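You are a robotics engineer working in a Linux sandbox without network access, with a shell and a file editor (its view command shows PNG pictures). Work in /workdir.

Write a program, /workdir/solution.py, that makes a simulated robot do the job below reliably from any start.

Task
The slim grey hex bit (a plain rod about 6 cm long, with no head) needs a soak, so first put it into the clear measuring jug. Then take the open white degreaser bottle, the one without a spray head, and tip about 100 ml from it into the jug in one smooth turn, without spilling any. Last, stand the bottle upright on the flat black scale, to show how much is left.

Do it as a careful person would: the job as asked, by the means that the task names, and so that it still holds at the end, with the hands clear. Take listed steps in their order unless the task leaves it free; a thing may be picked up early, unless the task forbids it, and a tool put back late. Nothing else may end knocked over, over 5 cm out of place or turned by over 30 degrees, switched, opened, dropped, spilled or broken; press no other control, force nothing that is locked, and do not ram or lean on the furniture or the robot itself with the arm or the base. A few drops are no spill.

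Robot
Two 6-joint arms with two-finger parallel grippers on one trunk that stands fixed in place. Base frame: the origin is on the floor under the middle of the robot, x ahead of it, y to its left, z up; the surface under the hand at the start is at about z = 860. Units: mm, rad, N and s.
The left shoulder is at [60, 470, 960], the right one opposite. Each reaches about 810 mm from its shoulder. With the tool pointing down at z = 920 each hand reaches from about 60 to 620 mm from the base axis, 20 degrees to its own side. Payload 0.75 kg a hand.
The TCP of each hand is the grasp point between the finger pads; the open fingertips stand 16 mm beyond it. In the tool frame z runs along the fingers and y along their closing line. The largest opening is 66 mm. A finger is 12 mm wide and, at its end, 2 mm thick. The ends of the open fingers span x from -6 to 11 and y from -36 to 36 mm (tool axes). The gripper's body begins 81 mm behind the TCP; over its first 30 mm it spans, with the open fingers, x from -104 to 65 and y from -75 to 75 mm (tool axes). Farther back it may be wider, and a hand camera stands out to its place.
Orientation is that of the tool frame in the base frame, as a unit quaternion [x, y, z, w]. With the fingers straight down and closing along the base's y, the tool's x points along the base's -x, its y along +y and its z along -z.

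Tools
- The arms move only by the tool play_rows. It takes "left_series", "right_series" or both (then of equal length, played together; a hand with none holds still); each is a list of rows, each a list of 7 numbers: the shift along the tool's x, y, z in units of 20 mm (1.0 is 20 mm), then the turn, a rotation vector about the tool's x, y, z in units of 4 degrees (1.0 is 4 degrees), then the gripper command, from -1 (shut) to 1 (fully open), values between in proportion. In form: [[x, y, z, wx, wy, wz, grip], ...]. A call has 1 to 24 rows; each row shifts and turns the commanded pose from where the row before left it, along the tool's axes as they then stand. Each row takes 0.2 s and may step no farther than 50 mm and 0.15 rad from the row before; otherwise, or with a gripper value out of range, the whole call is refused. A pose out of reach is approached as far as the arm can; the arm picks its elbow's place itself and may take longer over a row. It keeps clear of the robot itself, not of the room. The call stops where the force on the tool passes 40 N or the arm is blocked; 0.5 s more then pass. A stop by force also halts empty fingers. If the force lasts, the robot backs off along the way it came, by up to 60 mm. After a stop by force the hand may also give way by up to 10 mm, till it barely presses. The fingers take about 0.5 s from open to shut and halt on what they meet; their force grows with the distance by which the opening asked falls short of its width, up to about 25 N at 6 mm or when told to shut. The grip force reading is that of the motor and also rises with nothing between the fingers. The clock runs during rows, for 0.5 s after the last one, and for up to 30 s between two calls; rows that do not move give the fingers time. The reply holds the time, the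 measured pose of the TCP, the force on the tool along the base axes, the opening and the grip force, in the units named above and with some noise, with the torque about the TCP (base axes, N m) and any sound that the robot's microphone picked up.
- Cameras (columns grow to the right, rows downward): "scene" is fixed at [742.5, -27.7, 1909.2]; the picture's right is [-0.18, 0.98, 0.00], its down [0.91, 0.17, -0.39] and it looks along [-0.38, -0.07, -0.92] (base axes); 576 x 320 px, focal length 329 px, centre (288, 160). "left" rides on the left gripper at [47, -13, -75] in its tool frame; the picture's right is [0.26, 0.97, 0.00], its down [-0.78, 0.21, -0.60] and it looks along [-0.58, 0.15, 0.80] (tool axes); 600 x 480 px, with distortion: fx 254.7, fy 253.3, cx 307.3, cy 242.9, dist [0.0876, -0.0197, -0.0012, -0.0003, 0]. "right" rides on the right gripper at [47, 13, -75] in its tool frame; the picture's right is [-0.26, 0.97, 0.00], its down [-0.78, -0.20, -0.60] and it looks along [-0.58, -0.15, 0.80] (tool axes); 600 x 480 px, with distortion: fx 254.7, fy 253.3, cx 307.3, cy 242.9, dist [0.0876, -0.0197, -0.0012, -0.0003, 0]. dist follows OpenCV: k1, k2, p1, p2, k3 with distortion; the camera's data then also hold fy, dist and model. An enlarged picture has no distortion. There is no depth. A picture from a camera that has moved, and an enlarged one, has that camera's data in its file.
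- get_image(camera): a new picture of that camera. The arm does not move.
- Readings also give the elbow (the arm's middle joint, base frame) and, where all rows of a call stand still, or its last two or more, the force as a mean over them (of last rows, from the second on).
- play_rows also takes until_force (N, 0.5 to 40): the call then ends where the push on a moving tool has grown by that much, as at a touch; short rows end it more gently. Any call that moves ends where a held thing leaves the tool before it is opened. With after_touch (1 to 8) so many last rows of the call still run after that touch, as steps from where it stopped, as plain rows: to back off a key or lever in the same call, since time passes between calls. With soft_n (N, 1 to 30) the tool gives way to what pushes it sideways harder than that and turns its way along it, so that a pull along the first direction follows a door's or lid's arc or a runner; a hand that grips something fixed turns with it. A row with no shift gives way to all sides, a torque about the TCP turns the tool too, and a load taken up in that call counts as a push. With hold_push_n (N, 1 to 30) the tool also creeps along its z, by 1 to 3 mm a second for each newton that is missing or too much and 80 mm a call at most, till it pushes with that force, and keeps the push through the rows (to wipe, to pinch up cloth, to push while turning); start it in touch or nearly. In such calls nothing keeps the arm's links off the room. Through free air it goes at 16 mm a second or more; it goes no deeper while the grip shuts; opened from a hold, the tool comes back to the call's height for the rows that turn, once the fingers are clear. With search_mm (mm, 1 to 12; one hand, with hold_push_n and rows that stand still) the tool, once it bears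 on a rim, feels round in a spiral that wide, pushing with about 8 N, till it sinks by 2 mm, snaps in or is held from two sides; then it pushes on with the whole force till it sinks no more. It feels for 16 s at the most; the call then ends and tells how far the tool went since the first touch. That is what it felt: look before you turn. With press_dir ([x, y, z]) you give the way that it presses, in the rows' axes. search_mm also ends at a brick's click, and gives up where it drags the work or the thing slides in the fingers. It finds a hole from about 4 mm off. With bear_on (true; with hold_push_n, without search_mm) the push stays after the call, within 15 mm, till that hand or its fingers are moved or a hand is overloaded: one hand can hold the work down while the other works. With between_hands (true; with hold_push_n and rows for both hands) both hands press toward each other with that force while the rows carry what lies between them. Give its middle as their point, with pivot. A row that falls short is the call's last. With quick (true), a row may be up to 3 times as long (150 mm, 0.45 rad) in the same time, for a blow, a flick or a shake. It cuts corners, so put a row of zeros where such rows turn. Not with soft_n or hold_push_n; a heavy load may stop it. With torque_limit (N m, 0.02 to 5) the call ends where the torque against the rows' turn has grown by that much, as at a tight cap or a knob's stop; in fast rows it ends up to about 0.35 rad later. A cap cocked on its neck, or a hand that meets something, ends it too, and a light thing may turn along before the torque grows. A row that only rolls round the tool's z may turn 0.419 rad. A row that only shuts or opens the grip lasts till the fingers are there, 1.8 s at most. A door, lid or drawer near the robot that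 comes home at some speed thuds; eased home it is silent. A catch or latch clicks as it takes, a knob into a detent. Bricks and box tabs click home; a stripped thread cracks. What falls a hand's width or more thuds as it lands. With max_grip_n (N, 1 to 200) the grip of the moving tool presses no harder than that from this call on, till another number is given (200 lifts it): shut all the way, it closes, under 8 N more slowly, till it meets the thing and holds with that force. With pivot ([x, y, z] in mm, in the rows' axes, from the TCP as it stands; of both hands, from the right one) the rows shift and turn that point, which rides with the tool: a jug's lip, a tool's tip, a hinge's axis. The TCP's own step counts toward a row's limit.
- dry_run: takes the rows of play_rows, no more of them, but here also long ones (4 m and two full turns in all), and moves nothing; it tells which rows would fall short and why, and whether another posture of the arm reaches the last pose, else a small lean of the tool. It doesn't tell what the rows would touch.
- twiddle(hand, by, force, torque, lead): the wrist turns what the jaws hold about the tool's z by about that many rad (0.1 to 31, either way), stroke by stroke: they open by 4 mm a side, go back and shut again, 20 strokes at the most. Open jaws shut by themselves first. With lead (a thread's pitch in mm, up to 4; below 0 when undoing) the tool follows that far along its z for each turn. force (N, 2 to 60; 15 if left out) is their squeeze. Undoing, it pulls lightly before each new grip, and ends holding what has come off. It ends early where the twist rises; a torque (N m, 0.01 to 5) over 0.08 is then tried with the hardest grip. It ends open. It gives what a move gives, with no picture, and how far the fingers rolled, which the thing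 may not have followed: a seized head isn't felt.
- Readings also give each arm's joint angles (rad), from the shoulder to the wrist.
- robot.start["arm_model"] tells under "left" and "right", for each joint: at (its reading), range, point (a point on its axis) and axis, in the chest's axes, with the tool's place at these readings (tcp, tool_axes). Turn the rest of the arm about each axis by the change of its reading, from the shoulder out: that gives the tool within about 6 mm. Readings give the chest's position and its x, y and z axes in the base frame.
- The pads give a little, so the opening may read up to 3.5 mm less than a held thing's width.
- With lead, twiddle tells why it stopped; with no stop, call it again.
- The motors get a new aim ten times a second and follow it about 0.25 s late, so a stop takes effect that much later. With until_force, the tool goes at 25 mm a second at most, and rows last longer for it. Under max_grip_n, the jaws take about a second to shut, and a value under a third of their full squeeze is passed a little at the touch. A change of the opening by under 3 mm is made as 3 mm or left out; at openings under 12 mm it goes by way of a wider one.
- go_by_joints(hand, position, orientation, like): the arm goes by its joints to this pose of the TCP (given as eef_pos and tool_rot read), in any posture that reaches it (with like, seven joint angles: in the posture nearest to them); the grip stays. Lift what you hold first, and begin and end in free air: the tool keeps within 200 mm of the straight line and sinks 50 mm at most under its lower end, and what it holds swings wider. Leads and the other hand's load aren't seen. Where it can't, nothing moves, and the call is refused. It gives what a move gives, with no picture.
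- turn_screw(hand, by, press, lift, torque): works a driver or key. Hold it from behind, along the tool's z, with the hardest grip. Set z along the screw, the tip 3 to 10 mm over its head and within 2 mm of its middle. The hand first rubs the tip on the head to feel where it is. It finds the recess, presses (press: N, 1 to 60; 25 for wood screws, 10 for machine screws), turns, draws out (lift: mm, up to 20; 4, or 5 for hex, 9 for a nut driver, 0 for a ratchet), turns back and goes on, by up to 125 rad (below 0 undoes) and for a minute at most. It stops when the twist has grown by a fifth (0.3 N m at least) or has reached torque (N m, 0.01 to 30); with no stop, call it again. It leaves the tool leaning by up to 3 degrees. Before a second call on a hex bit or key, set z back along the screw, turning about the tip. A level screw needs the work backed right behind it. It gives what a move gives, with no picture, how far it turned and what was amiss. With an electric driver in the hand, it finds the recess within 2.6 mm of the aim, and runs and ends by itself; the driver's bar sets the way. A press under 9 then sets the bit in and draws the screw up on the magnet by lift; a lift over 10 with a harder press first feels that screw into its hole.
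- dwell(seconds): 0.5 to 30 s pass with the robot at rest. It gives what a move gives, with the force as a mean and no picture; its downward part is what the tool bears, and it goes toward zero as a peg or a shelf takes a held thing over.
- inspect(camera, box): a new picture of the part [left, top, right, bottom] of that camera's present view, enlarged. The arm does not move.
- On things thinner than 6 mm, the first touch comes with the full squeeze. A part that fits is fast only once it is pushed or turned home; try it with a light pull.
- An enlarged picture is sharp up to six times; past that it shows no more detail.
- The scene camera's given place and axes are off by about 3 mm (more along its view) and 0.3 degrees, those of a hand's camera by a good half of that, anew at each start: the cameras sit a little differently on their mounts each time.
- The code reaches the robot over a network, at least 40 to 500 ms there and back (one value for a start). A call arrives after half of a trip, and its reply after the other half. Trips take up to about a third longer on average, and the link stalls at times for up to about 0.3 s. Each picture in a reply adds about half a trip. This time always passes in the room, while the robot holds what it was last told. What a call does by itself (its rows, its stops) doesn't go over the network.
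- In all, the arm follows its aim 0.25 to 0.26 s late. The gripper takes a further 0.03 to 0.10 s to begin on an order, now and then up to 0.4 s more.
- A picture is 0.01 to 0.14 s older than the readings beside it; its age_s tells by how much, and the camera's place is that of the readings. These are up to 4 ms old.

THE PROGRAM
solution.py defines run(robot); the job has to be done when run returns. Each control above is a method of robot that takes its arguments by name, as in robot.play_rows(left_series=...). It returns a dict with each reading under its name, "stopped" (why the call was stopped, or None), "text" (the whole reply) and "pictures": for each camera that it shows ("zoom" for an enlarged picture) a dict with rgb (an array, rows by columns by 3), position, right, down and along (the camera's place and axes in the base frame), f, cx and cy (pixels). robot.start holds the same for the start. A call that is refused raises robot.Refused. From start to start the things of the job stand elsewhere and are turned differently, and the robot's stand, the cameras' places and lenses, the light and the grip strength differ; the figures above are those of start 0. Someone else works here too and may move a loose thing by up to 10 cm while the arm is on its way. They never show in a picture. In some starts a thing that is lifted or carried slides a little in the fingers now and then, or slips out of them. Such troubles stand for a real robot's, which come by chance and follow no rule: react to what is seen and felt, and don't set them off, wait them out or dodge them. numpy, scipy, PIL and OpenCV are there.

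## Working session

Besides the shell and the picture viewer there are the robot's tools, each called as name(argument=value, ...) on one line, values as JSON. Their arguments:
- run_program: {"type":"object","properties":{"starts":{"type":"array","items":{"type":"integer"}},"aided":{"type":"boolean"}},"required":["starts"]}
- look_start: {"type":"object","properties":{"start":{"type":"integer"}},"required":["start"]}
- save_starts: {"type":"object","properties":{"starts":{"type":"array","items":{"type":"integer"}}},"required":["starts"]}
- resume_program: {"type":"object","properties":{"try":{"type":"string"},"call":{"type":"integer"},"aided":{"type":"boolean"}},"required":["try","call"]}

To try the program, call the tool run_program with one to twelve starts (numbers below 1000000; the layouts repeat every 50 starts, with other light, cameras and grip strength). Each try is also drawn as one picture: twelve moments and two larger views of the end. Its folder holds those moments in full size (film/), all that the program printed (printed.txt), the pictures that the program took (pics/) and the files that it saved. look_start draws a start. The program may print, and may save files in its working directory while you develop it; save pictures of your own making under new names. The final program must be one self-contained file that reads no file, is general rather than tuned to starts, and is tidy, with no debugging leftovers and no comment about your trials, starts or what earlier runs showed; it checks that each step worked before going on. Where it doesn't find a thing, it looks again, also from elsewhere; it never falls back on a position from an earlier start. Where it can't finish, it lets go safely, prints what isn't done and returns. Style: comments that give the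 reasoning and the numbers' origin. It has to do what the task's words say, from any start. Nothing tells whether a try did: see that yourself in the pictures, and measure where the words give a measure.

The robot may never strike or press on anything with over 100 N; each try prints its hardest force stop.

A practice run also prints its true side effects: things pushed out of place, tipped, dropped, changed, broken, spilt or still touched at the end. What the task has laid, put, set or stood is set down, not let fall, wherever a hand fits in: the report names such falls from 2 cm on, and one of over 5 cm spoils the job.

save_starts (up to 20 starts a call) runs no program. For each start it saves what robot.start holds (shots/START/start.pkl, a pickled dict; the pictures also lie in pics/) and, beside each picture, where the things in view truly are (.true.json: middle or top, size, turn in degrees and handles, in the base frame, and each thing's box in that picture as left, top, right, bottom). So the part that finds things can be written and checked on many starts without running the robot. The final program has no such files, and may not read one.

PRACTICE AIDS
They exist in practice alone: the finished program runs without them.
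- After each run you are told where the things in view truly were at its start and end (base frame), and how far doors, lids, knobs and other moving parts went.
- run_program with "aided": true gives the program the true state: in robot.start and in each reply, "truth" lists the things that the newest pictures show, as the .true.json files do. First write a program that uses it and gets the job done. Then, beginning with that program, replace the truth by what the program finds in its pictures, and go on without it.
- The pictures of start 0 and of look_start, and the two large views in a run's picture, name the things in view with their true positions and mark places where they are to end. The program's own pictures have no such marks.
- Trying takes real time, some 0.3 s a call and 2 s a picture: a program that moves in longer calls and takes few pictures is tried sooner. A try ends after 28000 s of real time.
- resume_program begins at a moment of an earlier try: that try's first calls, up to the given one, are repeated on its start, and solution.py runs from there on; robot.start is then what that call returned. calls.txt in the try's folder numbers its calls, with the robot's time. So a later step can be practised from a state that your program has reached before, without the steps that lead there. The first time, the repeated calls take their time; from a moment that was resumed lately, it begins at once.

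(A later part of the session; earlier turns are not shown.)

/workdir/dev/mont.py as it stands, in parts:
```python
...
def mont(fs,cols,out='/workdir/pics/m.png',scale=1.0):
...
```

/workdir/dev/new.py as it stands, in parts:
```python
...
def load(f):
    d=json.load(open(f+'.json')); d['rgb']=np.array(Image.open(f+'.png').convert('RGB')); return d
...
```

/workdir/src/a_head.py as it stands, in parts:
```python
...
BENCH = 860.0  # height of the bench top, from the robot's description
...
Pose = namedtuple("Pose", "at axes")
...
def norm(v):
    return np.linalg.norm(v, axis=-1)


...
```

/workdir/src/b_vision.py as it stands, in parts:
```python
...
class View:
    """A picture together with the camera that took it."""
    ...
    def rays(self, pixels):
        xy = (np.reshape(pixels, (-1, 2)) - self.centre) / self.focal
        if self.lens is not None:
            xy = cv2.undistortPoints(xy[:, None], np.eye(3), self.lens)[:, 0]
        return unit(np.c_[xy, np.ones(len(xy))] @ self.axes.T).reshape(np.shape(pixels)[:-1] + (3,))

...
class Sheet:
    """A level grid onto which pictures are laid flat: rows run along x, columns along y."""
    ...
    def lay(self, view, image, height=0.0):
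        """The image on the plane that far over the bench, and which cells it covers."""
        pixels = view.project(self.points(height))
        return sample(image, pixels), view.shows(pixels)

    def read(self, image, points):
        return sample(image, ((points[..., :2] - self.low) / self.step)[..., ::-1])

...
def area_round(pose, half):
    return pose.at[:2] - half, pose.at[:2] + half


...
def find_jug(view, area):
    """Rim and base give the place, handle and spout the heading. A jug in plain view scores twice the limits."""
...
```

```bash
cd /workdir && sed -n 330,543p src/b_vision.py; cat dev/new.py; cat dev/mont.py
```

```text
def scale_outline(eye):
    """The straight parts of the scale's top edge, which all show from any eye above it."""
    x, y = SCALE_HALF
    return joined([stroke((s * x, 20 - y, SCALE_TOP), (s * x, y - 20, SCALE_TOP), 20) for s in (1, -1)] +
                  [stroke((20 - x, s * y, SCALE_TOP), (x - 20, s * y, SCALE_TOP), 28) for s in (1, -1)])


# --------------------------------------------------------------------------- finding the things

def seen_edges(view, pose, points, tangents):
    """The pixels of outline points, and the directions across the outline there."""
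    pixels = view.project(place(pose, points))
    along = unit(view.project(place(pose, points + 0.1 * unit(tangents))) - pixels)
    return pixels, along[..., ::-1] * [1, -1]


def fit_edges(view, outline, pose, slack, reach=5.0, hinge=0.0, free=None):
    """Moves a shape until its outline lies on the picture's edges.

    slack tells how far it may plausibly shift along and turn about the base axes; turns are about
    the point that lies `hinge` up its own z. Returns the pose and the share of the outline found."""
    slack = np.array(slack, float) + 1e-6
    pivot = pose.at + hinge * pose.axes[:, 2]
    per_mm = view.focal[0] / norm(pivot - view.at)
    tone = edge_tones(view.rgb, max(0.8, 0.2 * per_mm))

    def stepped(step):
        rotation = turn(step[3:] * slack[3:])
        return Pose(pivot + step[:3] * slack[:3] + rotation @ (pose.at - pivot), rotation @ pose.axes)

    step, share = np.zeros(6), 0.0
    for width in np.geomspace(reach, 0.8, 8):
        now = stepped(step)
        points, tangents = outline((view.at - now.at) @ now.axes)
        pixels, across = seen_edges(view, now, points, tangents)
        usable = view.shows(pixels, 3, free)
        if usable.mean() < 0.3:
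            return now, 0.0
        points, pixels, across = points[usable], pixels[usable], across[usable]
        offsets, strength = nearest_edges(tone, pixels, across, max(2.5, width * per_mm), max(0.8, per_mm / 4))

        def misses(candidate):
            return (((view.project(place(stepped(candidate), points)) - pixels) * across).sum(1) - offsets) / per_mm

        before = misses(step)
        slopes = np.stack([(misses(step + d) - before) * 100 for d in np.eye(6) / 100], 1)
        change, tolerance = np.zeros(6), max(0.3 * width, 0.5 / per_mm)
        for _ in range(6):  # least squares that take ever less notice of stray edges
            weights = strength / (1 + ((before + slopes @ change) / tolerance) ** 2) ** 2 / (2 * tolerance) ** 2
            change = -np.linalg.solve((slopes.T * weights) @ slopes + np.eye(6), (slopes.T * weights) @ before + step)
        step = step + change
        share = np.mean((np.abs(misses(step)) < max(1.0, 0.8 / per_mm)) * strength)
    return stepped(step), share


def nearest_edges(tone, pixels, across, width, half_step):
    """For each pixel, the offset to a near and clear edge along `across`, and its strength (0 to 1)."""
    offsets = np.linspace(-width, width, 2 * int(1.5 * width) + 1)
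    line = pixels[:, None] + offsets[:, None] * across[:, None]
    rise = norm(sample(tone, line + half_step * across[:, None]) - sample(tone, line - half_step * across[:, None]))
    peak = (rise[:, 1:-1] >= rise[:, :-2]) & (rise[:, 1:-1] > rise[:, 2:])
    merit = peak * (rise / (rise + 0.1) * np.exp(-0.85 * (offsets / width) ** 2))[:, 1:-1]
    rows, best = np.arange(len(pixels)), merit.argmax(1)
    a, b, c = (rise[rows, best + k] for k in range(3))
    between = np.clip(0.5 * (a - c) / np.minimum(a - 2 * b + c, -1e-9), -0.5, 0.5)
    return offsets[best + 1] + between * (offsets[1] - offsets[0]), np.clip(b / 0.08, 0, 1) * peak[rows, best]


def edge_directions(tone):
    """Each pixel's edge direction as a doubled angle, alike for faint and for strong edges."""
    gradient = cv2.Sobel(tone, -1, 1, 0, scale=1 / 8) + 1j * cv2.Sobel(tone, -1, 0, 1, scale=1 / 8)
    doubled = (gradient ** 2).sum(-1) / ((np.abs(gradient) ** 2).sum(-1) + 0.015 ** 2)
    return np.dstack([doubled.real, doubled.imag]).astype(np.float32)


def outline_score(view, directions, pose, outline, free=None):
    """How well the picture's edges run along the part of an outline that shows: 0 by chance, up to 1."""
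    pixels, across = seen_edges(view, pose, *outline((view.at - pose.at) @ pose.axes))
    doubled = np.stack([across[:, 0] ** 2 - across[:, 1] ** 2, 2 * across[:, 0] * across[:, 1]], 1)
    shown = view.shows(pixels, free=free)
    return np.mean((sample(directions, pixels) * doubled).sum(1) * shown) / max(shown.mean(), 0.5)


def shows_in_place(view, pose, outline, free=None):
    """Whether a thing's outline shows within a few mm of where it should be. An outline that lies
    a centimetre or two off still scores up to 0.3, by the parts that run along the shift."""
    fitted, _ = fit_edges(view, outline, pose, (3, 3, 2, 0, 0, 0.03), reach=4, free=free)
    score = outline_score(view, edge_directions(edge_tones(view.rgb, 1.0)), fitted, outline, free)
    NOTE("in place", fitted.at - pose.at, _, score)
    return score > 0.33 and norm(fitted.at - pose.at) < 8


def circle_scores(view, sheet, radius, height):
    """For each cell, how well edges run round a level circle above it. Straight grain cancels out."""
    rgb, valid = sheet.lay(view, view.rgb, height)
    directions = edge_directions(edge_tones(rgb, 0.9)) * valid[..., None]
    cells = np.arange(-int(radius + 4), int(radius + 4) + 1, sheet.step)
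    spot = cells + 1j * cells[:, None]
    band = np.exp(-0.5 * ((np.abs(spot) - radius) / 1.2) ** 2)
    kernel = band / band.sum() * np.exp(2j * np.angle(spot))
    return cv2.filter2D(directions[..., 0], -1, kernel.real) + cv2.filter2D(directions[..., 1], -1, kernel.imag)


def oblong_scores(sheet, image, half, border, headings):
    """For each cell, how well the image is 1 in a rectangle round it and 0 along all four sides,
    and the rectangle's best heading. The worst end counts, so that a cable is no rod."""
    reach = int((norm(half) + 2 * border) / sheet.step)
    cells = np.arange(-reach, reach + 1) * sheet.step
    scores = []
    for heading in headings:
        spots = np.stack(np.meshgrid(cells, cells, indexing="ij"), -1) @ about(2, heading)[:2, :2]

        def mean_over(middle, size):
            kernel = np.clip((size - np.abs(spots - middle)) / sheet.step + 0.5, 0, 1).prod(-1)
            return cv2.filter2D(image, -1, kernel / kernel.sum())

        ends = [mean_over((s * (half[0] + border), 0), (border / 2, half[1] + border)) for s in (1, -1)]
        sides = [mean_over((0, s * (half[1] + border)), (half[0], border / 2)) for s in (1, -1)]
        scores.append(mean_over((0, 0), half) - 2 * np.maximum(*ends) - (sides[0] + sides[1]) / 2)
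    return np.max(scores, 0), headings[np.argmax(scores, 0)]


def greyness(view, sheet, height):
    """Per cell: 0 for the wood's colour up to 1 for none, and the lightness against the wood's."""
    rgb, valid = sheet.lay(view, view.rgb, height)
    tone, wood = tones(rgb, 0.7), wood_tone(view)
    grey = np.clip((wood[1] - tone[..., 1] - 0.1) / 0.25, 0, 1)  # wood is about 0.5 warmer than grey
    return (grey * valid).astype(np.float32), tone[..., 0] - wood[0]


def area_round(pose, half):
    return pose.at[:2] - half, pose.at[:2] + half


# Each finder searches an area ((x, y) low, (x, y) high) of the bench and gives a pose or None.

def find_jug(view, area):
    """Rim and base give the place, handle and spout the heading. A jug in plain view scores twice the limits."""
    sheet = Sheet(*area, 1)
    score = circle_scores(view, sheet, JUG_RIM, JUG_HEIGHT - 1) + circle_scores(view, sheet, JUG_BASE - 1, 3) / 2
    cell = next(sheet.peaks(score, 1, 0))
    directions = edge_directions(edge_tones(view.rgb, 0.9))
    jug = max((standing(*sheet.xy[cell], heading) for heading in np.radians(np.arange(0, 360, 3))),
              key=lambda pose: outline_score(view, directions, pose, jug_outline))
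    jug, _ = fit_edges(view, jug_outline, jug, (5, 5, 0, 0, 0, 0.1), reach=3)
    NOTE("jug", jug.at, score[cell], outline_score(view, directions, jug, jug_outline))
    return jug if score[cell] > 0.5 and outline_score(view, directions, jug, jug_outline) > 0.35 else None


def bottle_guesses(view, area, raised):
    """Only the open bottle has a round mouth, ring and shoulder at these heights over its foot."""
    sheet = Sheet(*area, 1)
    grey, lightness = greyness(view, sheet, raised + 150)
    circles = (MOUTH_RADIUS + 0.4, BOTTLE_HEIGHT), (FLANGE_RADIUS, FLANGE_HEIGHT), (BOTTLE_RADIUS - 0.3, 130)
    score = blur(grey * (lightness > -0.35), 14)
    score += sum(circle_scores(view, sheet, radius, raised + height) for radius, height in circles) / 2
    guesses = [shifted(standing(*sheet.xy[cell]), raised * UP) for cell in sheet.peaks(score, 3, 40)]
    return [guess for guess in guesses if view.shows(view.project(guess.at + 150 * UP), 20)]


def find_bottle(view, area, scale=None):
    """If the scale's pose is given, the bottle may stand on that as well as on the bench. Its outline
    scores 0.7 to 0.95; other round things and the scale's display reach about 0.5."""
    guesses = bottle_guesses(view, area, 0.0)
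    if scale is not None:
        guesses = [guess for guess in guesses + bottle_guesses(view, area_round(scale, 130), SCALE_TOP)
                   if np.all(np.abs(relative(guess, scale).at[:2]) < SCALE_HALF) == (guess.at[2] > BENCH)]
    fits = [fit_edges(view, bottle_outline, guess, (5, 5, 0, 0, 0, 0), reach=3, hinge=150)[0] for guess in guesses]
    directions = edge_directions(edge_tones(view.rgb, 1.0))
    scores = [outline_score(view, directions, fit, bottle_outline) for fit in fits]
    NOTE("bottle", fits[np.argmax(scores)].at if fits else 0, scores)
    return fits[np.argmax(scores)] if max(scores, default=0) > 0.65 else None


def find_scale(view, area):
    """The dark oblong of the scale's size. If it is partly hidden, its edges have to bear it out."""
    sheet = Sheet(*area, 4)
    grey, lightness = greyness(view, sheet, SCALE_TOP)
    dark = np.maximum(0.7 * grey, lightness < -0.7).astype(np.float32)  # its gloss may look light grey
    score, headings = oblong_scores(sheet, dark, SCALE_HALF, 10, np.radians(np.arange(-90, 90, 5)))
    cell = next(sheet.peaks(score, 1, 0))
    scale, share = fit_edges(view, scale_outline, standing(*sheet.xy[cell], headings[cell]),
                             (5, 5, 0, 0, 0, 0.1), reach=8)
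    NOTE("scale", scale.at, score[cell], share)
    return scale if score[cell] > 0.55 or score[cell] > 0.3 and share > 0.4 else None


def find_bit(view, area, least=0.58):
    """The dull grey rod of the bit's size that lies by itself. It scores about 0.8; a bolt, which
    is thinner and shines brighter than the wood, about 0.4."""
    sheet = Sheet(*area, 1)
    grey, lightness = greyness(view, sheet, BIT_THICKNESS / 2)
    dull = grey * np.interp(lightness, [-0.15, 0.05], [1, 0.55]).astype(np.float32)
    half = np.array([BIT_LENGTH, BIT_THICKNESS]) / 2
    score, headings = oblong_scores(sheet, dull, half, 5, np.radians(np.arange(-90, 90, 6)))
    cell = next(sheet.peaks(score, 1, 0))
    NOTE("bit", sheet.xy[cell], [score[c] for c in sheet.peaks(score, 3, 40)])
    return standing(*sheet.xy[cell], headings[cell]) if score[cell] > least else None


def finger_outline(gap):
    """The dark edges of both fingers as the hand's camera sees them, in the tool's axes."""
    parts = []
    for side in (1, -1):
        for start, end, count in (((0.3, 0, 15.9), (5.8, 0, 15.9), 10),  # the tip
                                  ((-2.8, 0.4, 12.3), (-16.5, 4.1, -26), 16),  # the pad's far edge
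                                  ((8.2, 5.0, 12.9), (13.8, 16.3, -14), 16)):  # the finger's back
            ends = (np.array([start, end]) + [0, gap / 2, 0]) * [1, side, 1]
            parts.append(stroke(*ends, count))
    return joined(parts)


import sys,pickle,glob,json; sys.path.insert(0,'/workdir/dev')
for f in sorted(glob.glob('/workdir/src/[a-e]_*.py')): exec(compile(open(f).read(),f,'exec'))
from PIL import Image
from mont import mont; from plot import plot
np.set_printoptions(precision=2,suppress=True,linewidth=170)
def load(f):
    d=json.load(open(f+'.json')); d['rgb']=np.array(Image.open(f+'.png').convert('RGB')); return d
def tr(T,name): return [t for t in T if t['name']==name][0]
def draw(view,pose,outline,k=1,col=(255,0,0),im=None):
    im=cv2.resize(view.rgb,None,fx=k,fy=k,interpolation=cv2.INTER_CUBIC) if im is None else im
    for u in view.project(place(pose,outline((view.at-pose.at)@pose.axes)[0])):
        if np.abs(u).max()<5000: cv2.circle(im,tuple(np.round(((u+.5)*k-.5)*8).astype(int)),8,col,-1,8,3)
    return im
def NOTE(*a): print('   ',*[np.round(x,2) if not isinstance(x,str) else x for x in a])
def LEAD(*a): pass
def TRUTH(*a): pass
def DUMP(*a): pass
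def FINISH(*a): pass
def mk(d):
    v=View.__new__(View); v.__dict__.update(d); return v
def CHECK(*a): pass
def FORCE(*a): pass
def LOOK(*a): pass
import sys,glob
from PIL import Image, ImageDraw
def mont(fs,cols,out='/workdir/pics/m.png',scale=1.0):
    ims=[Image.open(f).convert('RGB') if isinstance(f,str) else Image.fromarray(f) for f in fs]
    w=max(i.width for i in ims); h=max(i.height for i in ims)
    W=Image.new('RGB',(w*cols,h*((len(ims)+cols-1)//cols)))
    for i,im in enumerate(ims):
        if isinstance(fs[i],str): ImageDraw.Draw(im).text((3,3),fs[i].split('/')[-1][:-4],fill=(255,0,255))
        W.paste(im,(w*(i%cols),h*(i//cols)))
    if scale!=1: W=W.resize((int(W.width*scale),int(W.height*scale)),Image.LANCZOS)
    W.save(out)
if __name__=='__main__':
    mont(sys.argv[3:],int(sys.argv[1]),scale=float(sys.argv[2]))
```

```bash
cd /workdir && P=runs/031_start28/pics; python3 dev/mont.py 3 0.9 $P/001_scene.png $P/056_right.png $P/057_zoom.png $P/066_right.png $P/067_zoom.png $P/075_scene.png $P/097_right.png $P/098_zoom.png $P/100_zoom.png; ls runs/031_start28
```

```text
calls.txt
film
film.png
pics
printed.txt
solution.py
```

View /workdir/pics/m.png

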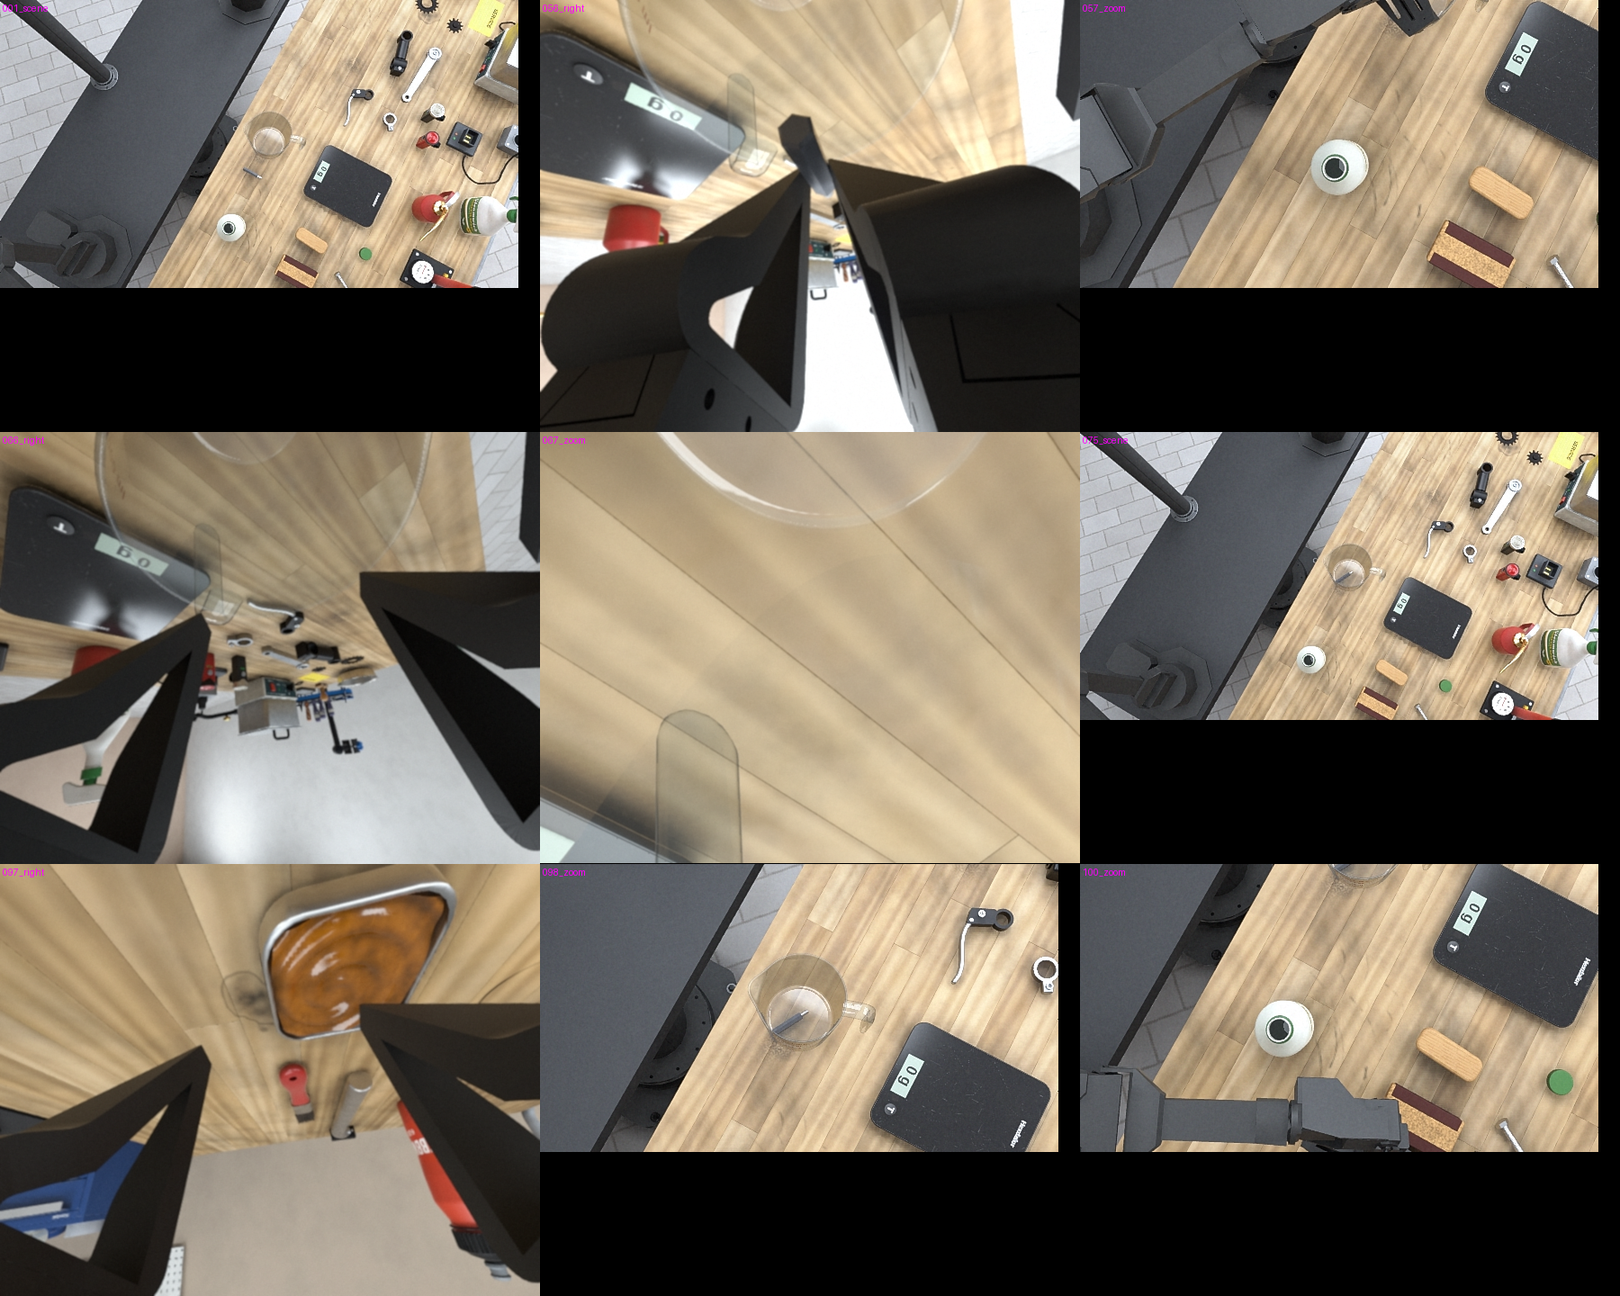

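```bash
cd /workdir && ls runs | wc -l && du -sh runs && ls runs | tr '\n' ' ' && ls shots | wc -l && ls dev && cat runs/031_start28/pics/098_zoom.json && cat runs/031_start28/pics/067_zoom.json
```

```text
78
3.4G	runs
002_start1 003_start1 004_start1 005_start1 006_start1 007_start1 007_start5 008_start1 009_start1 010_start8 011_start8 012_start8 013_start19 013_start4 013_start50 013_start52 013_start57 013_start8 014_start0 014_start8 015_start0 015_start8 016_start1 016_start2 016_start3 016_start7 017_start1 017_start3 017_start4 017_start7 018_start2 018_start53 018_start8 019_start19 019_start4 019_start53 019_start7 020_start19 020_start7 021_start0 021_start19 021_start4 021_start53 021_start6 021_start9 022_start123451 022_start310010 022_start424212 022_start555505 022_start70002 022_start811 022_start9008 022_start999913 023_start4 028_start103 028_start150 028_start160 028_start164 028_start2 028_start218 028_start252 028_start267 029_start1014 029_start1066 029_start305 029_start412 030_start1117 030_start2015 031_start20 031_start21 031_start22 031_start23 031_start24 031_start25 031_start26 031_start27 031_start28 031_start29 100
base.py
checks.pkl
dbg.py
disp.py
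disp2.py
e1.py
final.py
g.py
g10.py
g11.py
g12.py
g2.py
g3.py
g4.py
g5.py
g6.py
g7.py
g8.py
g9.py
grid.py
h.py
h2.py
hA.txt
hB.txt
hh.sh
k1.py
k2.py
k3.py
k4.py
layouts.pkl
lg.sh
lib0.py
mk.sh
mont.py
new.py
overviews.pkl
p1.py
p2.py
p3.py
p4.py
plot.py
pours.pkl
pours2.pkl
prof.py
prof2.py
ps.sh
q1.py
q2.py
q3.py
q4.pkl
q4.py
q5.py
q6.py
q7.py
q8.py
q9.py
reg.py
s1.py
s2.py
s3.py
s4.py
s4.txt
s5.py
s6.py
s7.py
short.sh
sum.sh
t.py
t2.py
true.txt
vis.py
x1.py
x2.py
x3.py
x30.py
x31.py
x32.py
x4.py
{"position": [439.6, -151.4, 2029.6], "right": [0.8803, 0.4743, 0.0], "down": [0.4668, -0.8663, -0.178], "along": [-0.0844, 0.1567, -0.984], "f": 894.7, "cx": 266.6, "cy": 173.2, "age_s": 0.032}{"position": [307.6, -8.8, 1086.5], "right": [-0.7437, 0.6635, 0.0813], "down": [0.316, 0.2418, 0.9174], "along": [0.5891, 0.708, -0.3895], "f": 848.6, "cx": 426.9, "cy": 767.5, "age_s": 0.044}
```

```bash
cd /workdir && cat dev/disp2.py && python3 dev/disp2.py 031
```

```text
exec(open('/workdir/dev/new.py').read())
def NOTE(*a): pass
ims=[]
for d in sorted(glob.glob(f'runs/{sys.argv[1]}_*'),key=lambda d:int(d.split('start')[1])):
    v=View(load(sorted(glob.glob(d+'/pics/*zoom*.png'))[-1][:-4]))
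    s=find_scale(v,WORK_AREA) or standing(*(v.at+v.rays(v.size/2)*(BENCH+88-v.at[2])/v.rays(v.size/2)[2])[:2]-[18,0])
    sheet=Sheet(s.at[:2]-[135,100],s.at[:2]+[135,100],.9); im=np.ascontiguousarray(sheet.lay(v,v.rgb,18)[0][::-1,::-1]); cv2.putText(im,d.split('start')[1],(4,22),0,.8,(255,0,0),2); ims.append(im)
mont(ims,6,scale=1)
```

View /workdir/pics/m.png

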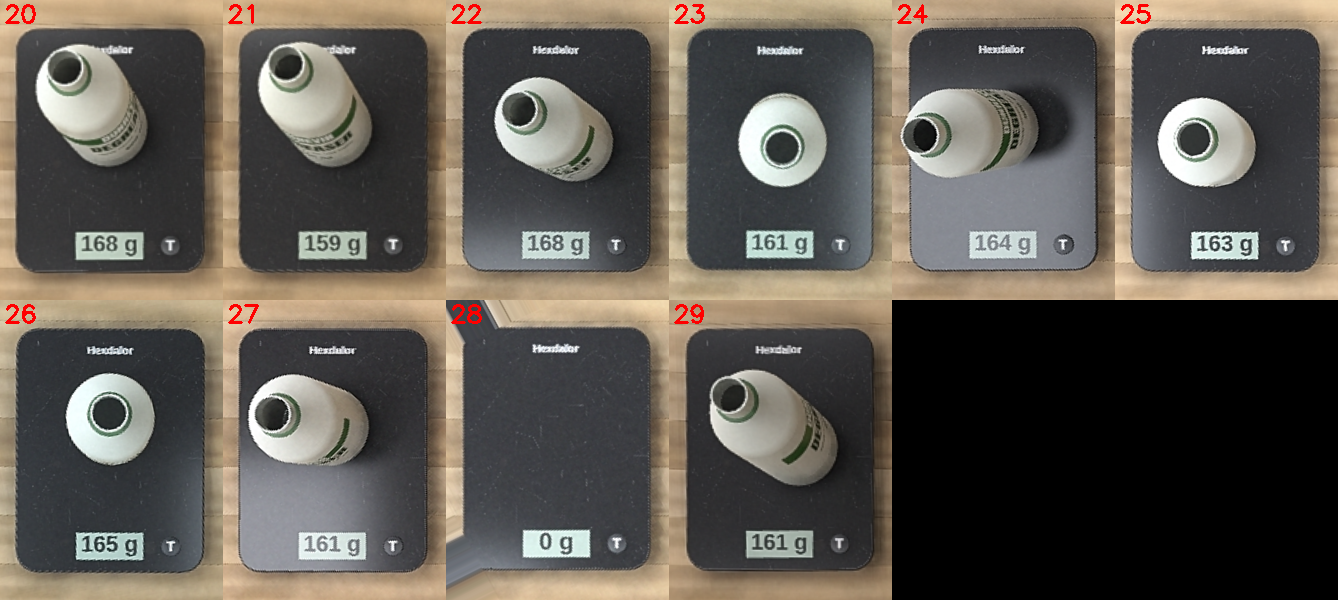

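```bash
cd /workdir && cat > dev/j1.py <<'EOF'
exec(open('/workdir/dev/new.py').read())
def NOTE(*a): pass
import os
# scene zooms with the jug near their middle, early (empty) and later (bit in)
data=[]
for d in sorted(glob.glob('runs/0[23][0-9]_*')):
    fs=sorted(glob.glob(d+'/pics/*.json'))
    if not fs or not os.path.exists(d+'/pics/000_scene.json'): continue
    sc=json.load(open(d+'/pics/000_scene.json'))
    zs=[f for f in fs if 'zoom' in f and 'true' not in f and np.allclose(json.load(open(f))['position'],sc['position'],atol=.5)]
    print(d,len(fs),len(zs),[os.path.basename(f)[:3] for f in zs[:22]])
EOF
python3 dev/j1.py | cut -c1-220; cat dev/dbg.py | head -120
```

```text
runs/020_start19 94 9 ['002', '003', '004', '005', '006', '007', '008', '009', '313']
runs/020_start7 92 7 ['003', '004', '005', '006', '007', '008', '296']
runs/021_start0 98 28 ['003', '004', '005', '006', '007', '008', '033', '034', '048', '066', '075', '111', '131', '151', '152', '153', '154', '155', '156', '161', '186', '202']
runs/021_start19 107 33 ['002', '003', '004', '005', '006', '007', '008', '009', '034', '035', '053', '054', '071', '081', '112', '132', '151', '152', '153', '154', '155', '156']
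runs/021_start4 72 21 ['002', '003', '004', '005', '006', '007', '008', '009', '034', '035', '054', '069', '075', '100', '117', '131', '147', '178', '182', '195', '196']
runs/021_start53 70 17 ['003', '004', '005', '006', '007', '008', '034', '035', '053', '069', '078', '106', '123', '148', '153', '163', '164']
runs/021_start6 98 31 ['003', '004', '005', '006', '007', '008', '009', '010', '035', '036', '054', '069', '078', '110', '128', '172', '183', '184', '185', '186', '187', '188']
runs/021_start9 89 30 ['002', '003', '004', '005', '006', '007', '008', '009', '034', '035', '053', '069', '079', '115', '116', '117', '118', '119', '120', '121', '122', '127']
runs/022_start123451 71 19 ['002', '003', '004', '005', '006', '007', '032', '033', '052', '066', '075', '097', '115', '129', '147', '169', '174', '183', '184']
runs/022_start310010 143 53 ['002', '003', '004', '005', '006', '007', '008', '033', '034', '051', '065', '074', '110', '111', '112', '113', '114', '115', '116', '121', '148', '160']
runs/022_start424212 87 26 ['002', '003', '004', '005', '006', '007', '032', '033', '048', '064', '073', '096', '119', '140', '141', '142', '143', '144', '145', '149', '170', '188']
runs/022_start555505 117 40 ['003', '004', '005', '006', '007', '008', '033', '034', '052', '066', '073', '104', '105', '106', '107', '108', '109', '113', '141', '142', '143', '144']
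runs/022_start70002 58 17 ['002', '003', '004', '005', '006', '007', '032', '033', '048', '062', '068', '102', '121', '136', '142', '154', '155']
runs/022_start811 112 39 ['002', '003', '004', '005', '006', '007', '008', '033', '034', '052', '066', '073', '106', '126', '146', '147', '148', '149', '150', '151', '152', '157']
runs/022_start9008 56 17 ['002', '003', '004', '005', '006', '007', '032', '033', '050', '064', '072', '094', '112', '124', '128', '141', '142']
runs/022_start999913 94 30 ['003', '004', '005', '006', '007', '008', '009', '010', '033', '034', '048', '062', '071', '104', '125', '147', '148', '149', '150', '151', '152', '153']
runs/023_start4 30 11 ['002', '003', '004', '005', '006', '007', '008', '009', '033', '079', '088']
runs/028_start103 70 17 ['003', '004', '005', '006', '007', '008', '033', '034', '054', '069', '077', '123', '143', '168', '173', '182', '183']
runs/028_start150 99 19 ['002', '003', '004', '005', '006', '007', '032', '033', '051', '065', '074', '118', '139', '179', '195', '217', '221', '232', '233']
runs/028_start160 149 42 ['003', '004', '005', '006', '007', '008', '033', '034', '054', '068', '077', '111', '136', '156', '157', '158', '159', '160', '161', '166', '215', '216']
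runs/028_start164 77 18 ['003', '004', '005', '006', '007', '008', '009', '033', '034', '050', '066', '076', '106', '127', '159', '163', '174', '175']
runs/028_start2 68 17 ['003', '004', '005', '006', '007', '008', '032', '033', '048', '062', '070', '092', '116', '139', '144', '155', '156']
runs/028_start218 86 21 ['002', '003', '004', '005', '006', '007', '008', '009', '034', '035', '054', '068', '077', '100', '119', '145', '164', '188', '193', '206', '207']
runs/028_start252 60 17 ['003', '004', '005', '006', '007', '008', '033', '034', '051', '065', '073', '097', '121', '135', '139', '150', '151']
runs/028_start267 69 18 ['002', '003', '004', '005', '006', '007', '008', '033', '034', '054', '068', '075', '103', '123', '148', '152', '163', '164']
runs/029_start1014 205 118 ['003', '004', '005', '006', '007', '008', '031', '032', '035', '036', '037', '047', '048', '049', '050', '051', '052', '055', '056', '059', '060', '075']
runs/029_start1066 170 86 ['002', '003', '004', '005', '006', '007', '008', '031', '032', '035', '036', '046', '047', '048', '049', '050', '051', '052', '056', '057', '061', '062']
runs/029_start305 182 83 ['002', '003', '004', '005', '006', '007', '008', '031', '032', '035', '036', '046', '047', '048', '049', '050', '051', '052', '056', '057', '060', '062']
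runs/029_start412 155 78 ['003', '004', '005', '006', '007', '008', '032', '033', '037', '038', '048', '049', '050', '051', '052', '053', '057', '058', '062', '063', '080', '087']
runs/030_start1117 71 25 ['002', '003', '004', '005', '006', '007', '008', '032', '033', '036', '037', '055', '056', '059', '073', '079', '080', '084', '110', '116', '132', '148']
runs/030_start2015 134 53 ['002', '003', '004', '005', '006', '007', '008', '031', '039', '040', '041', '042', '043', '044', '045', '048', '049', '052', '053', '068', '069', '073']
runs/031_start20 114 39 ['002', '003', '004', '005', '006', '007', '030', '039', '040', '041', '042', '043', '044', '047', '048', '051', '052', '068', '069', '073', '087', '093']
runs/031_start21 115 42 ['002', '003', '004', '005', '006', '007', '031', '032', '035', '037', '048', '049', '052', '066', '072', '073', '077', '112', '113', '114', '115', '116']
runs/031_start22 80 24 ['002', '003', '004', '005', '006', '007', '008', '031', '032', '035', '036', '054', '055', '058', '073', '082', '105', '111', '129', '144', '161', '185']
runs/031_start23 91 30 ['003', '004', '005', '006', '007', '008', '031', '032', '035', '036', '049', '050', '054', '068', '075', '117', '118', '119', '120', '121', '122', '126']
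runs/031_start24 161 50 ['003', '004', '005', '006', '007', '030', '031', '034', '036', '049', '050', '054', '068', '076', '077', '080', '114', '115', '116', '117', '118', '122']
runs/031_start25 115 37 ['003', '004', '005', '006', '007', '008', '009', '010', '034', '035', '038', '040', '051', '052', '056', '070', '078', '079', '082', '105', '113', '131']
runs/031_start26 122 41 ['003', '004', '005', '006', '007', '008', '032', '033', '037', '038', '054', '055', '059', '076', '077', '078', '079', '080', '081', '109', '115', '116']
runs/031_start27 67 23 ['003', '004', '005', '006', '007', '008', '032', '033', '037', '038', '054', '055', '058', '073', '079', '080', '084', '118', '125', '142', '157', '161']
runs/031_start28 250 182 ['002', '003', '004', '005', '006', '007', '008', '032', '033', '037', '038', '052', '053', '057', '076', '077', '078', '079', '080', '081', '082', '093']
runs/031_start29 105 33 ['002', '003', '004', '005', '006', '007', '031', '032', '036', '037', '055', '056', '060', '074', '083', '106', '112', '131', '154', '155', '156', '157']


import pickle
np.set_printoptions(precision=2,suppress=True,linewidth=200)
LOG=open('log.txt','w')
def NOTE(*a): print(*[np.round(x,2) if not isinstance(x,str) else x for x in a],file=LOG,flush=True)
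def LEAD(arm,heading,short): NOTE('   lead',arm.side,'t',arm.reply['t'],heading.astype(int),(short*1000).round(),(arm.lead*1000).round().ravel())
LAST={}
_zoom=Job.zoom
def _z(self,camera,box):
    r=self.robot.inspect(camera=camera,box=box); LAST['r']=r; LAST['cam']=camera; return r['pictures']['zoom']
Job.zoom=_z
def TRUTH(job,tag):
    for t in LAST['r'].get('truth',[]):
        if t['name']=='degreaser bottle': NOTE('   truth',tag,str({k:v for k,v in t.items() if k not in('name','box','size','handles')}),job.held_pose().at+94*job.held_pose().axes[:,2])
DUMPS=[]
def DUMP(tag,job,*more):
    arm=[a for a in job.arms if a.side==LAST['cam']][0]
    DUMPS.append((tag,dict(arm.view(LAST['r']['pictures']['zoom']).__dict__),[tuple(m) if isinstance(m,Pose) else dict(m.__dict__) for m in more]))
def FINISH(job):
    pickle.dump(DUMPS,open('dumps.pkl','wb'))
    if 'scale' in job.things:
        s=job.things['scale']; v=job.scene_zoom(s.at-85*s.axes[:,0]*np.sign(s.axes[0,0]),45); cv2.imwrite('display.png',v.rgb[...,::-1])
def CHECK(name,view,known): DUMPS.append(('check '+name,dict(view.__dict__),[tuple(known)]))
MOVES=[]
def FORCE(arm): MOVES.append(dict(side=arm.side,t=arm.reply['t'],aim=arm.solve(arm.aim),read=arm.solve(arm.read_pose),force=np.array(arm.reading('force')),moment=np.array(arm.reading('moment')),gap=arm.gap,stopped=arm.reply['stopped']))
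LOOKS=[]
def LOOK(job,arm,view,found):
    pose=arm.pose; true=None
    if found is not None: true=(view.at+found[0]+found[1]@(pose.at-view.at),found[1]@pose.axes)
    LOOKS.append(dict(side=arm.side,t=arm.reply['t'],read=arm.solve(arm.read_pose),aim=arm.solve(arm.aim),believed=tuple(pose),true=true,mount=arm.mount.copy(),holding=job.holding,score=job.map.score,n=len(MOVES)))
_FIN=FINISH
def FINISH(job):
    pickle.dump((MOVES,LOOKS),open('moves.pkl','wb')); _FIN(job)
```

```bash
cd /workdir && cat > dev/j1.py <<'EOF'
exec(open('/workdir/dev/new.py').read())
def NOTE(*a): pass
import os
data=[]
for d in sorted(glob.glob('runs/0[23][0-9]_*')):
    fs=sorted(f for f in glob.glob(d+'/pics/*.json') if 'true' not in f)
    if not fs or not os.path.exists(d+'/pics/000_scene.json'): continue
    sc=json.load(open(d+'/pics/000_scene.json'))
    zs=[f for f in fs if 'zoom' in f and np.allclose(json.load(open(f))['position'],sc['position'],atol=.5)]
    got=[]
    for f in zs:
        n=int(os.path.basename(f)[:3])
        if n<12: continue
        v=View(load(f[:-5])); r=v.rays(v.size/2); c=v.at+r*(BENCH+70-v.at[2])/r[2]
        j=find_jug(v,(c[:2]-100,c[:2]+100))
        if j is not None and norm((j.at-c)[:2])<25:
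            got.append((n,f[:-5],tuple(j)))
        if len(got)>=5: break
    data.append((d,got)); print(d,[g[0] for g in got],flush=True)
pickle.dump(data,open('dev/injug.pkl','wb'))
EOF
time python3 dev/j1.py | cut -c1-120
```

```text
runs/020_start19 []
runs/020_start7 []
runs/021_start0 [33, 66, 75, 111, 131]
runs/021_start19 [34, 71, 81, 112, 132]
runs/021_start4 [34, 69, 75, 100, 117]
runs/021_start53 [34, 69, 78, 106, 123]
runs/021_start6 [35, 69, 78, 110, 128]
runs/021_start9 [34, 69, 79, 127, 159]
runs/022_start123451 [32, 66, 75, 97, 115]
runs/022_start310010 [33, 65, 74, 121, 148]
runs/022_start424212 [32, 64, 73, 96, 119]
runs/022_start555505 [33, 66, 73, 113, 150]
runs/022_start70002 [32, 62, 68, 102, 121]
runs/022_start811 [33, 66, 73, 106, 126]
runs/022_start9008 [32, 64, 72, 94, 112]
runs/022_start999913 [33, 62, 71, 104, 125]
runs/023_start4 [33]
runs/028_start103 [33, 69, 77, 143, 168]
runs/028_start150 [32, 65, 74, 118, 139]
runs/028_start160 [33, 68, 77, 111, 136]
runs/028_start164 [33, 66, 76, 106, 127]
runs/028_start2 [32, 62, 70, 92, 116]
runs/028_start218 [34, 68, 77, 100, 119]
runs/028_start252 [33, 65, 73, 97, 121]
runs/028_start267 [33, 68, 75, 123, 148]
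runs/029_start1014 [31, 35, 55, 59, 92]
runs/029_start1066 [31, 35, 56, 61, 94]
runs/029_start305 [31, 35, 56, 60, 96]
runs/029_start412 [32, 37, 57, 62, 95]
runs/030_start1117 [32, 36, 55, 73, 79]
runs/030_start2015 [48, 52, 68, 86, 93]
runs/031_start20 [47, 51, 87, 93, 98]
runs/031_start21 [31, 35, 48, 66, 72]
runs/031_start22 [31, 35, 54, 73, 82]
runs/031_start23 [31, 35, 49, 68, 75]
runs/031_start24 [30, 34, 49, 68, 76]
runs/031_start25 [34, 38, 51, 70, 78]
runs/031_start26 [32, 37, 54, 109, 115]
runs/031_start27 [32, 37, 54, 73, 79]
runs/031_start28 [32, 37, 52, 93, 98]
runs/031_start29 [31, 36, 55, 74, 83]
real	0m34.406s
user	0m32.565s
sys	0m1.364s
```

```bash
cd /workdir && cat > dev/j2.py <<'EOF'
exec(open('/workdir/dev/new.py').read())
def NOTE(*a): pass
data=pickle.load(open('dev/injug.pkl','rb'))
ims=[]
for d,got in data:
    if len(got)<3: continue
    e=got[0]; p=[g for g in got if g[0]>=62]
    if not p: continue
    for g in (e,p[0]):
        v=View(load(g[1])); j=Pose(*g[2])
        sh=Sheet(*area_round(j,70),.9); im=np.ascontiguousarray(sh.lay(v,v.rgb,8)[0][::-1,::-1]); cv2.putText(im,d.split('start')[1],(2,12),0,.45,(255,0,0),1); ims.append(im)
mont(ims,10,scale=1)
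EOF
python3 dev/j2.py
```

```text
(no output)
```

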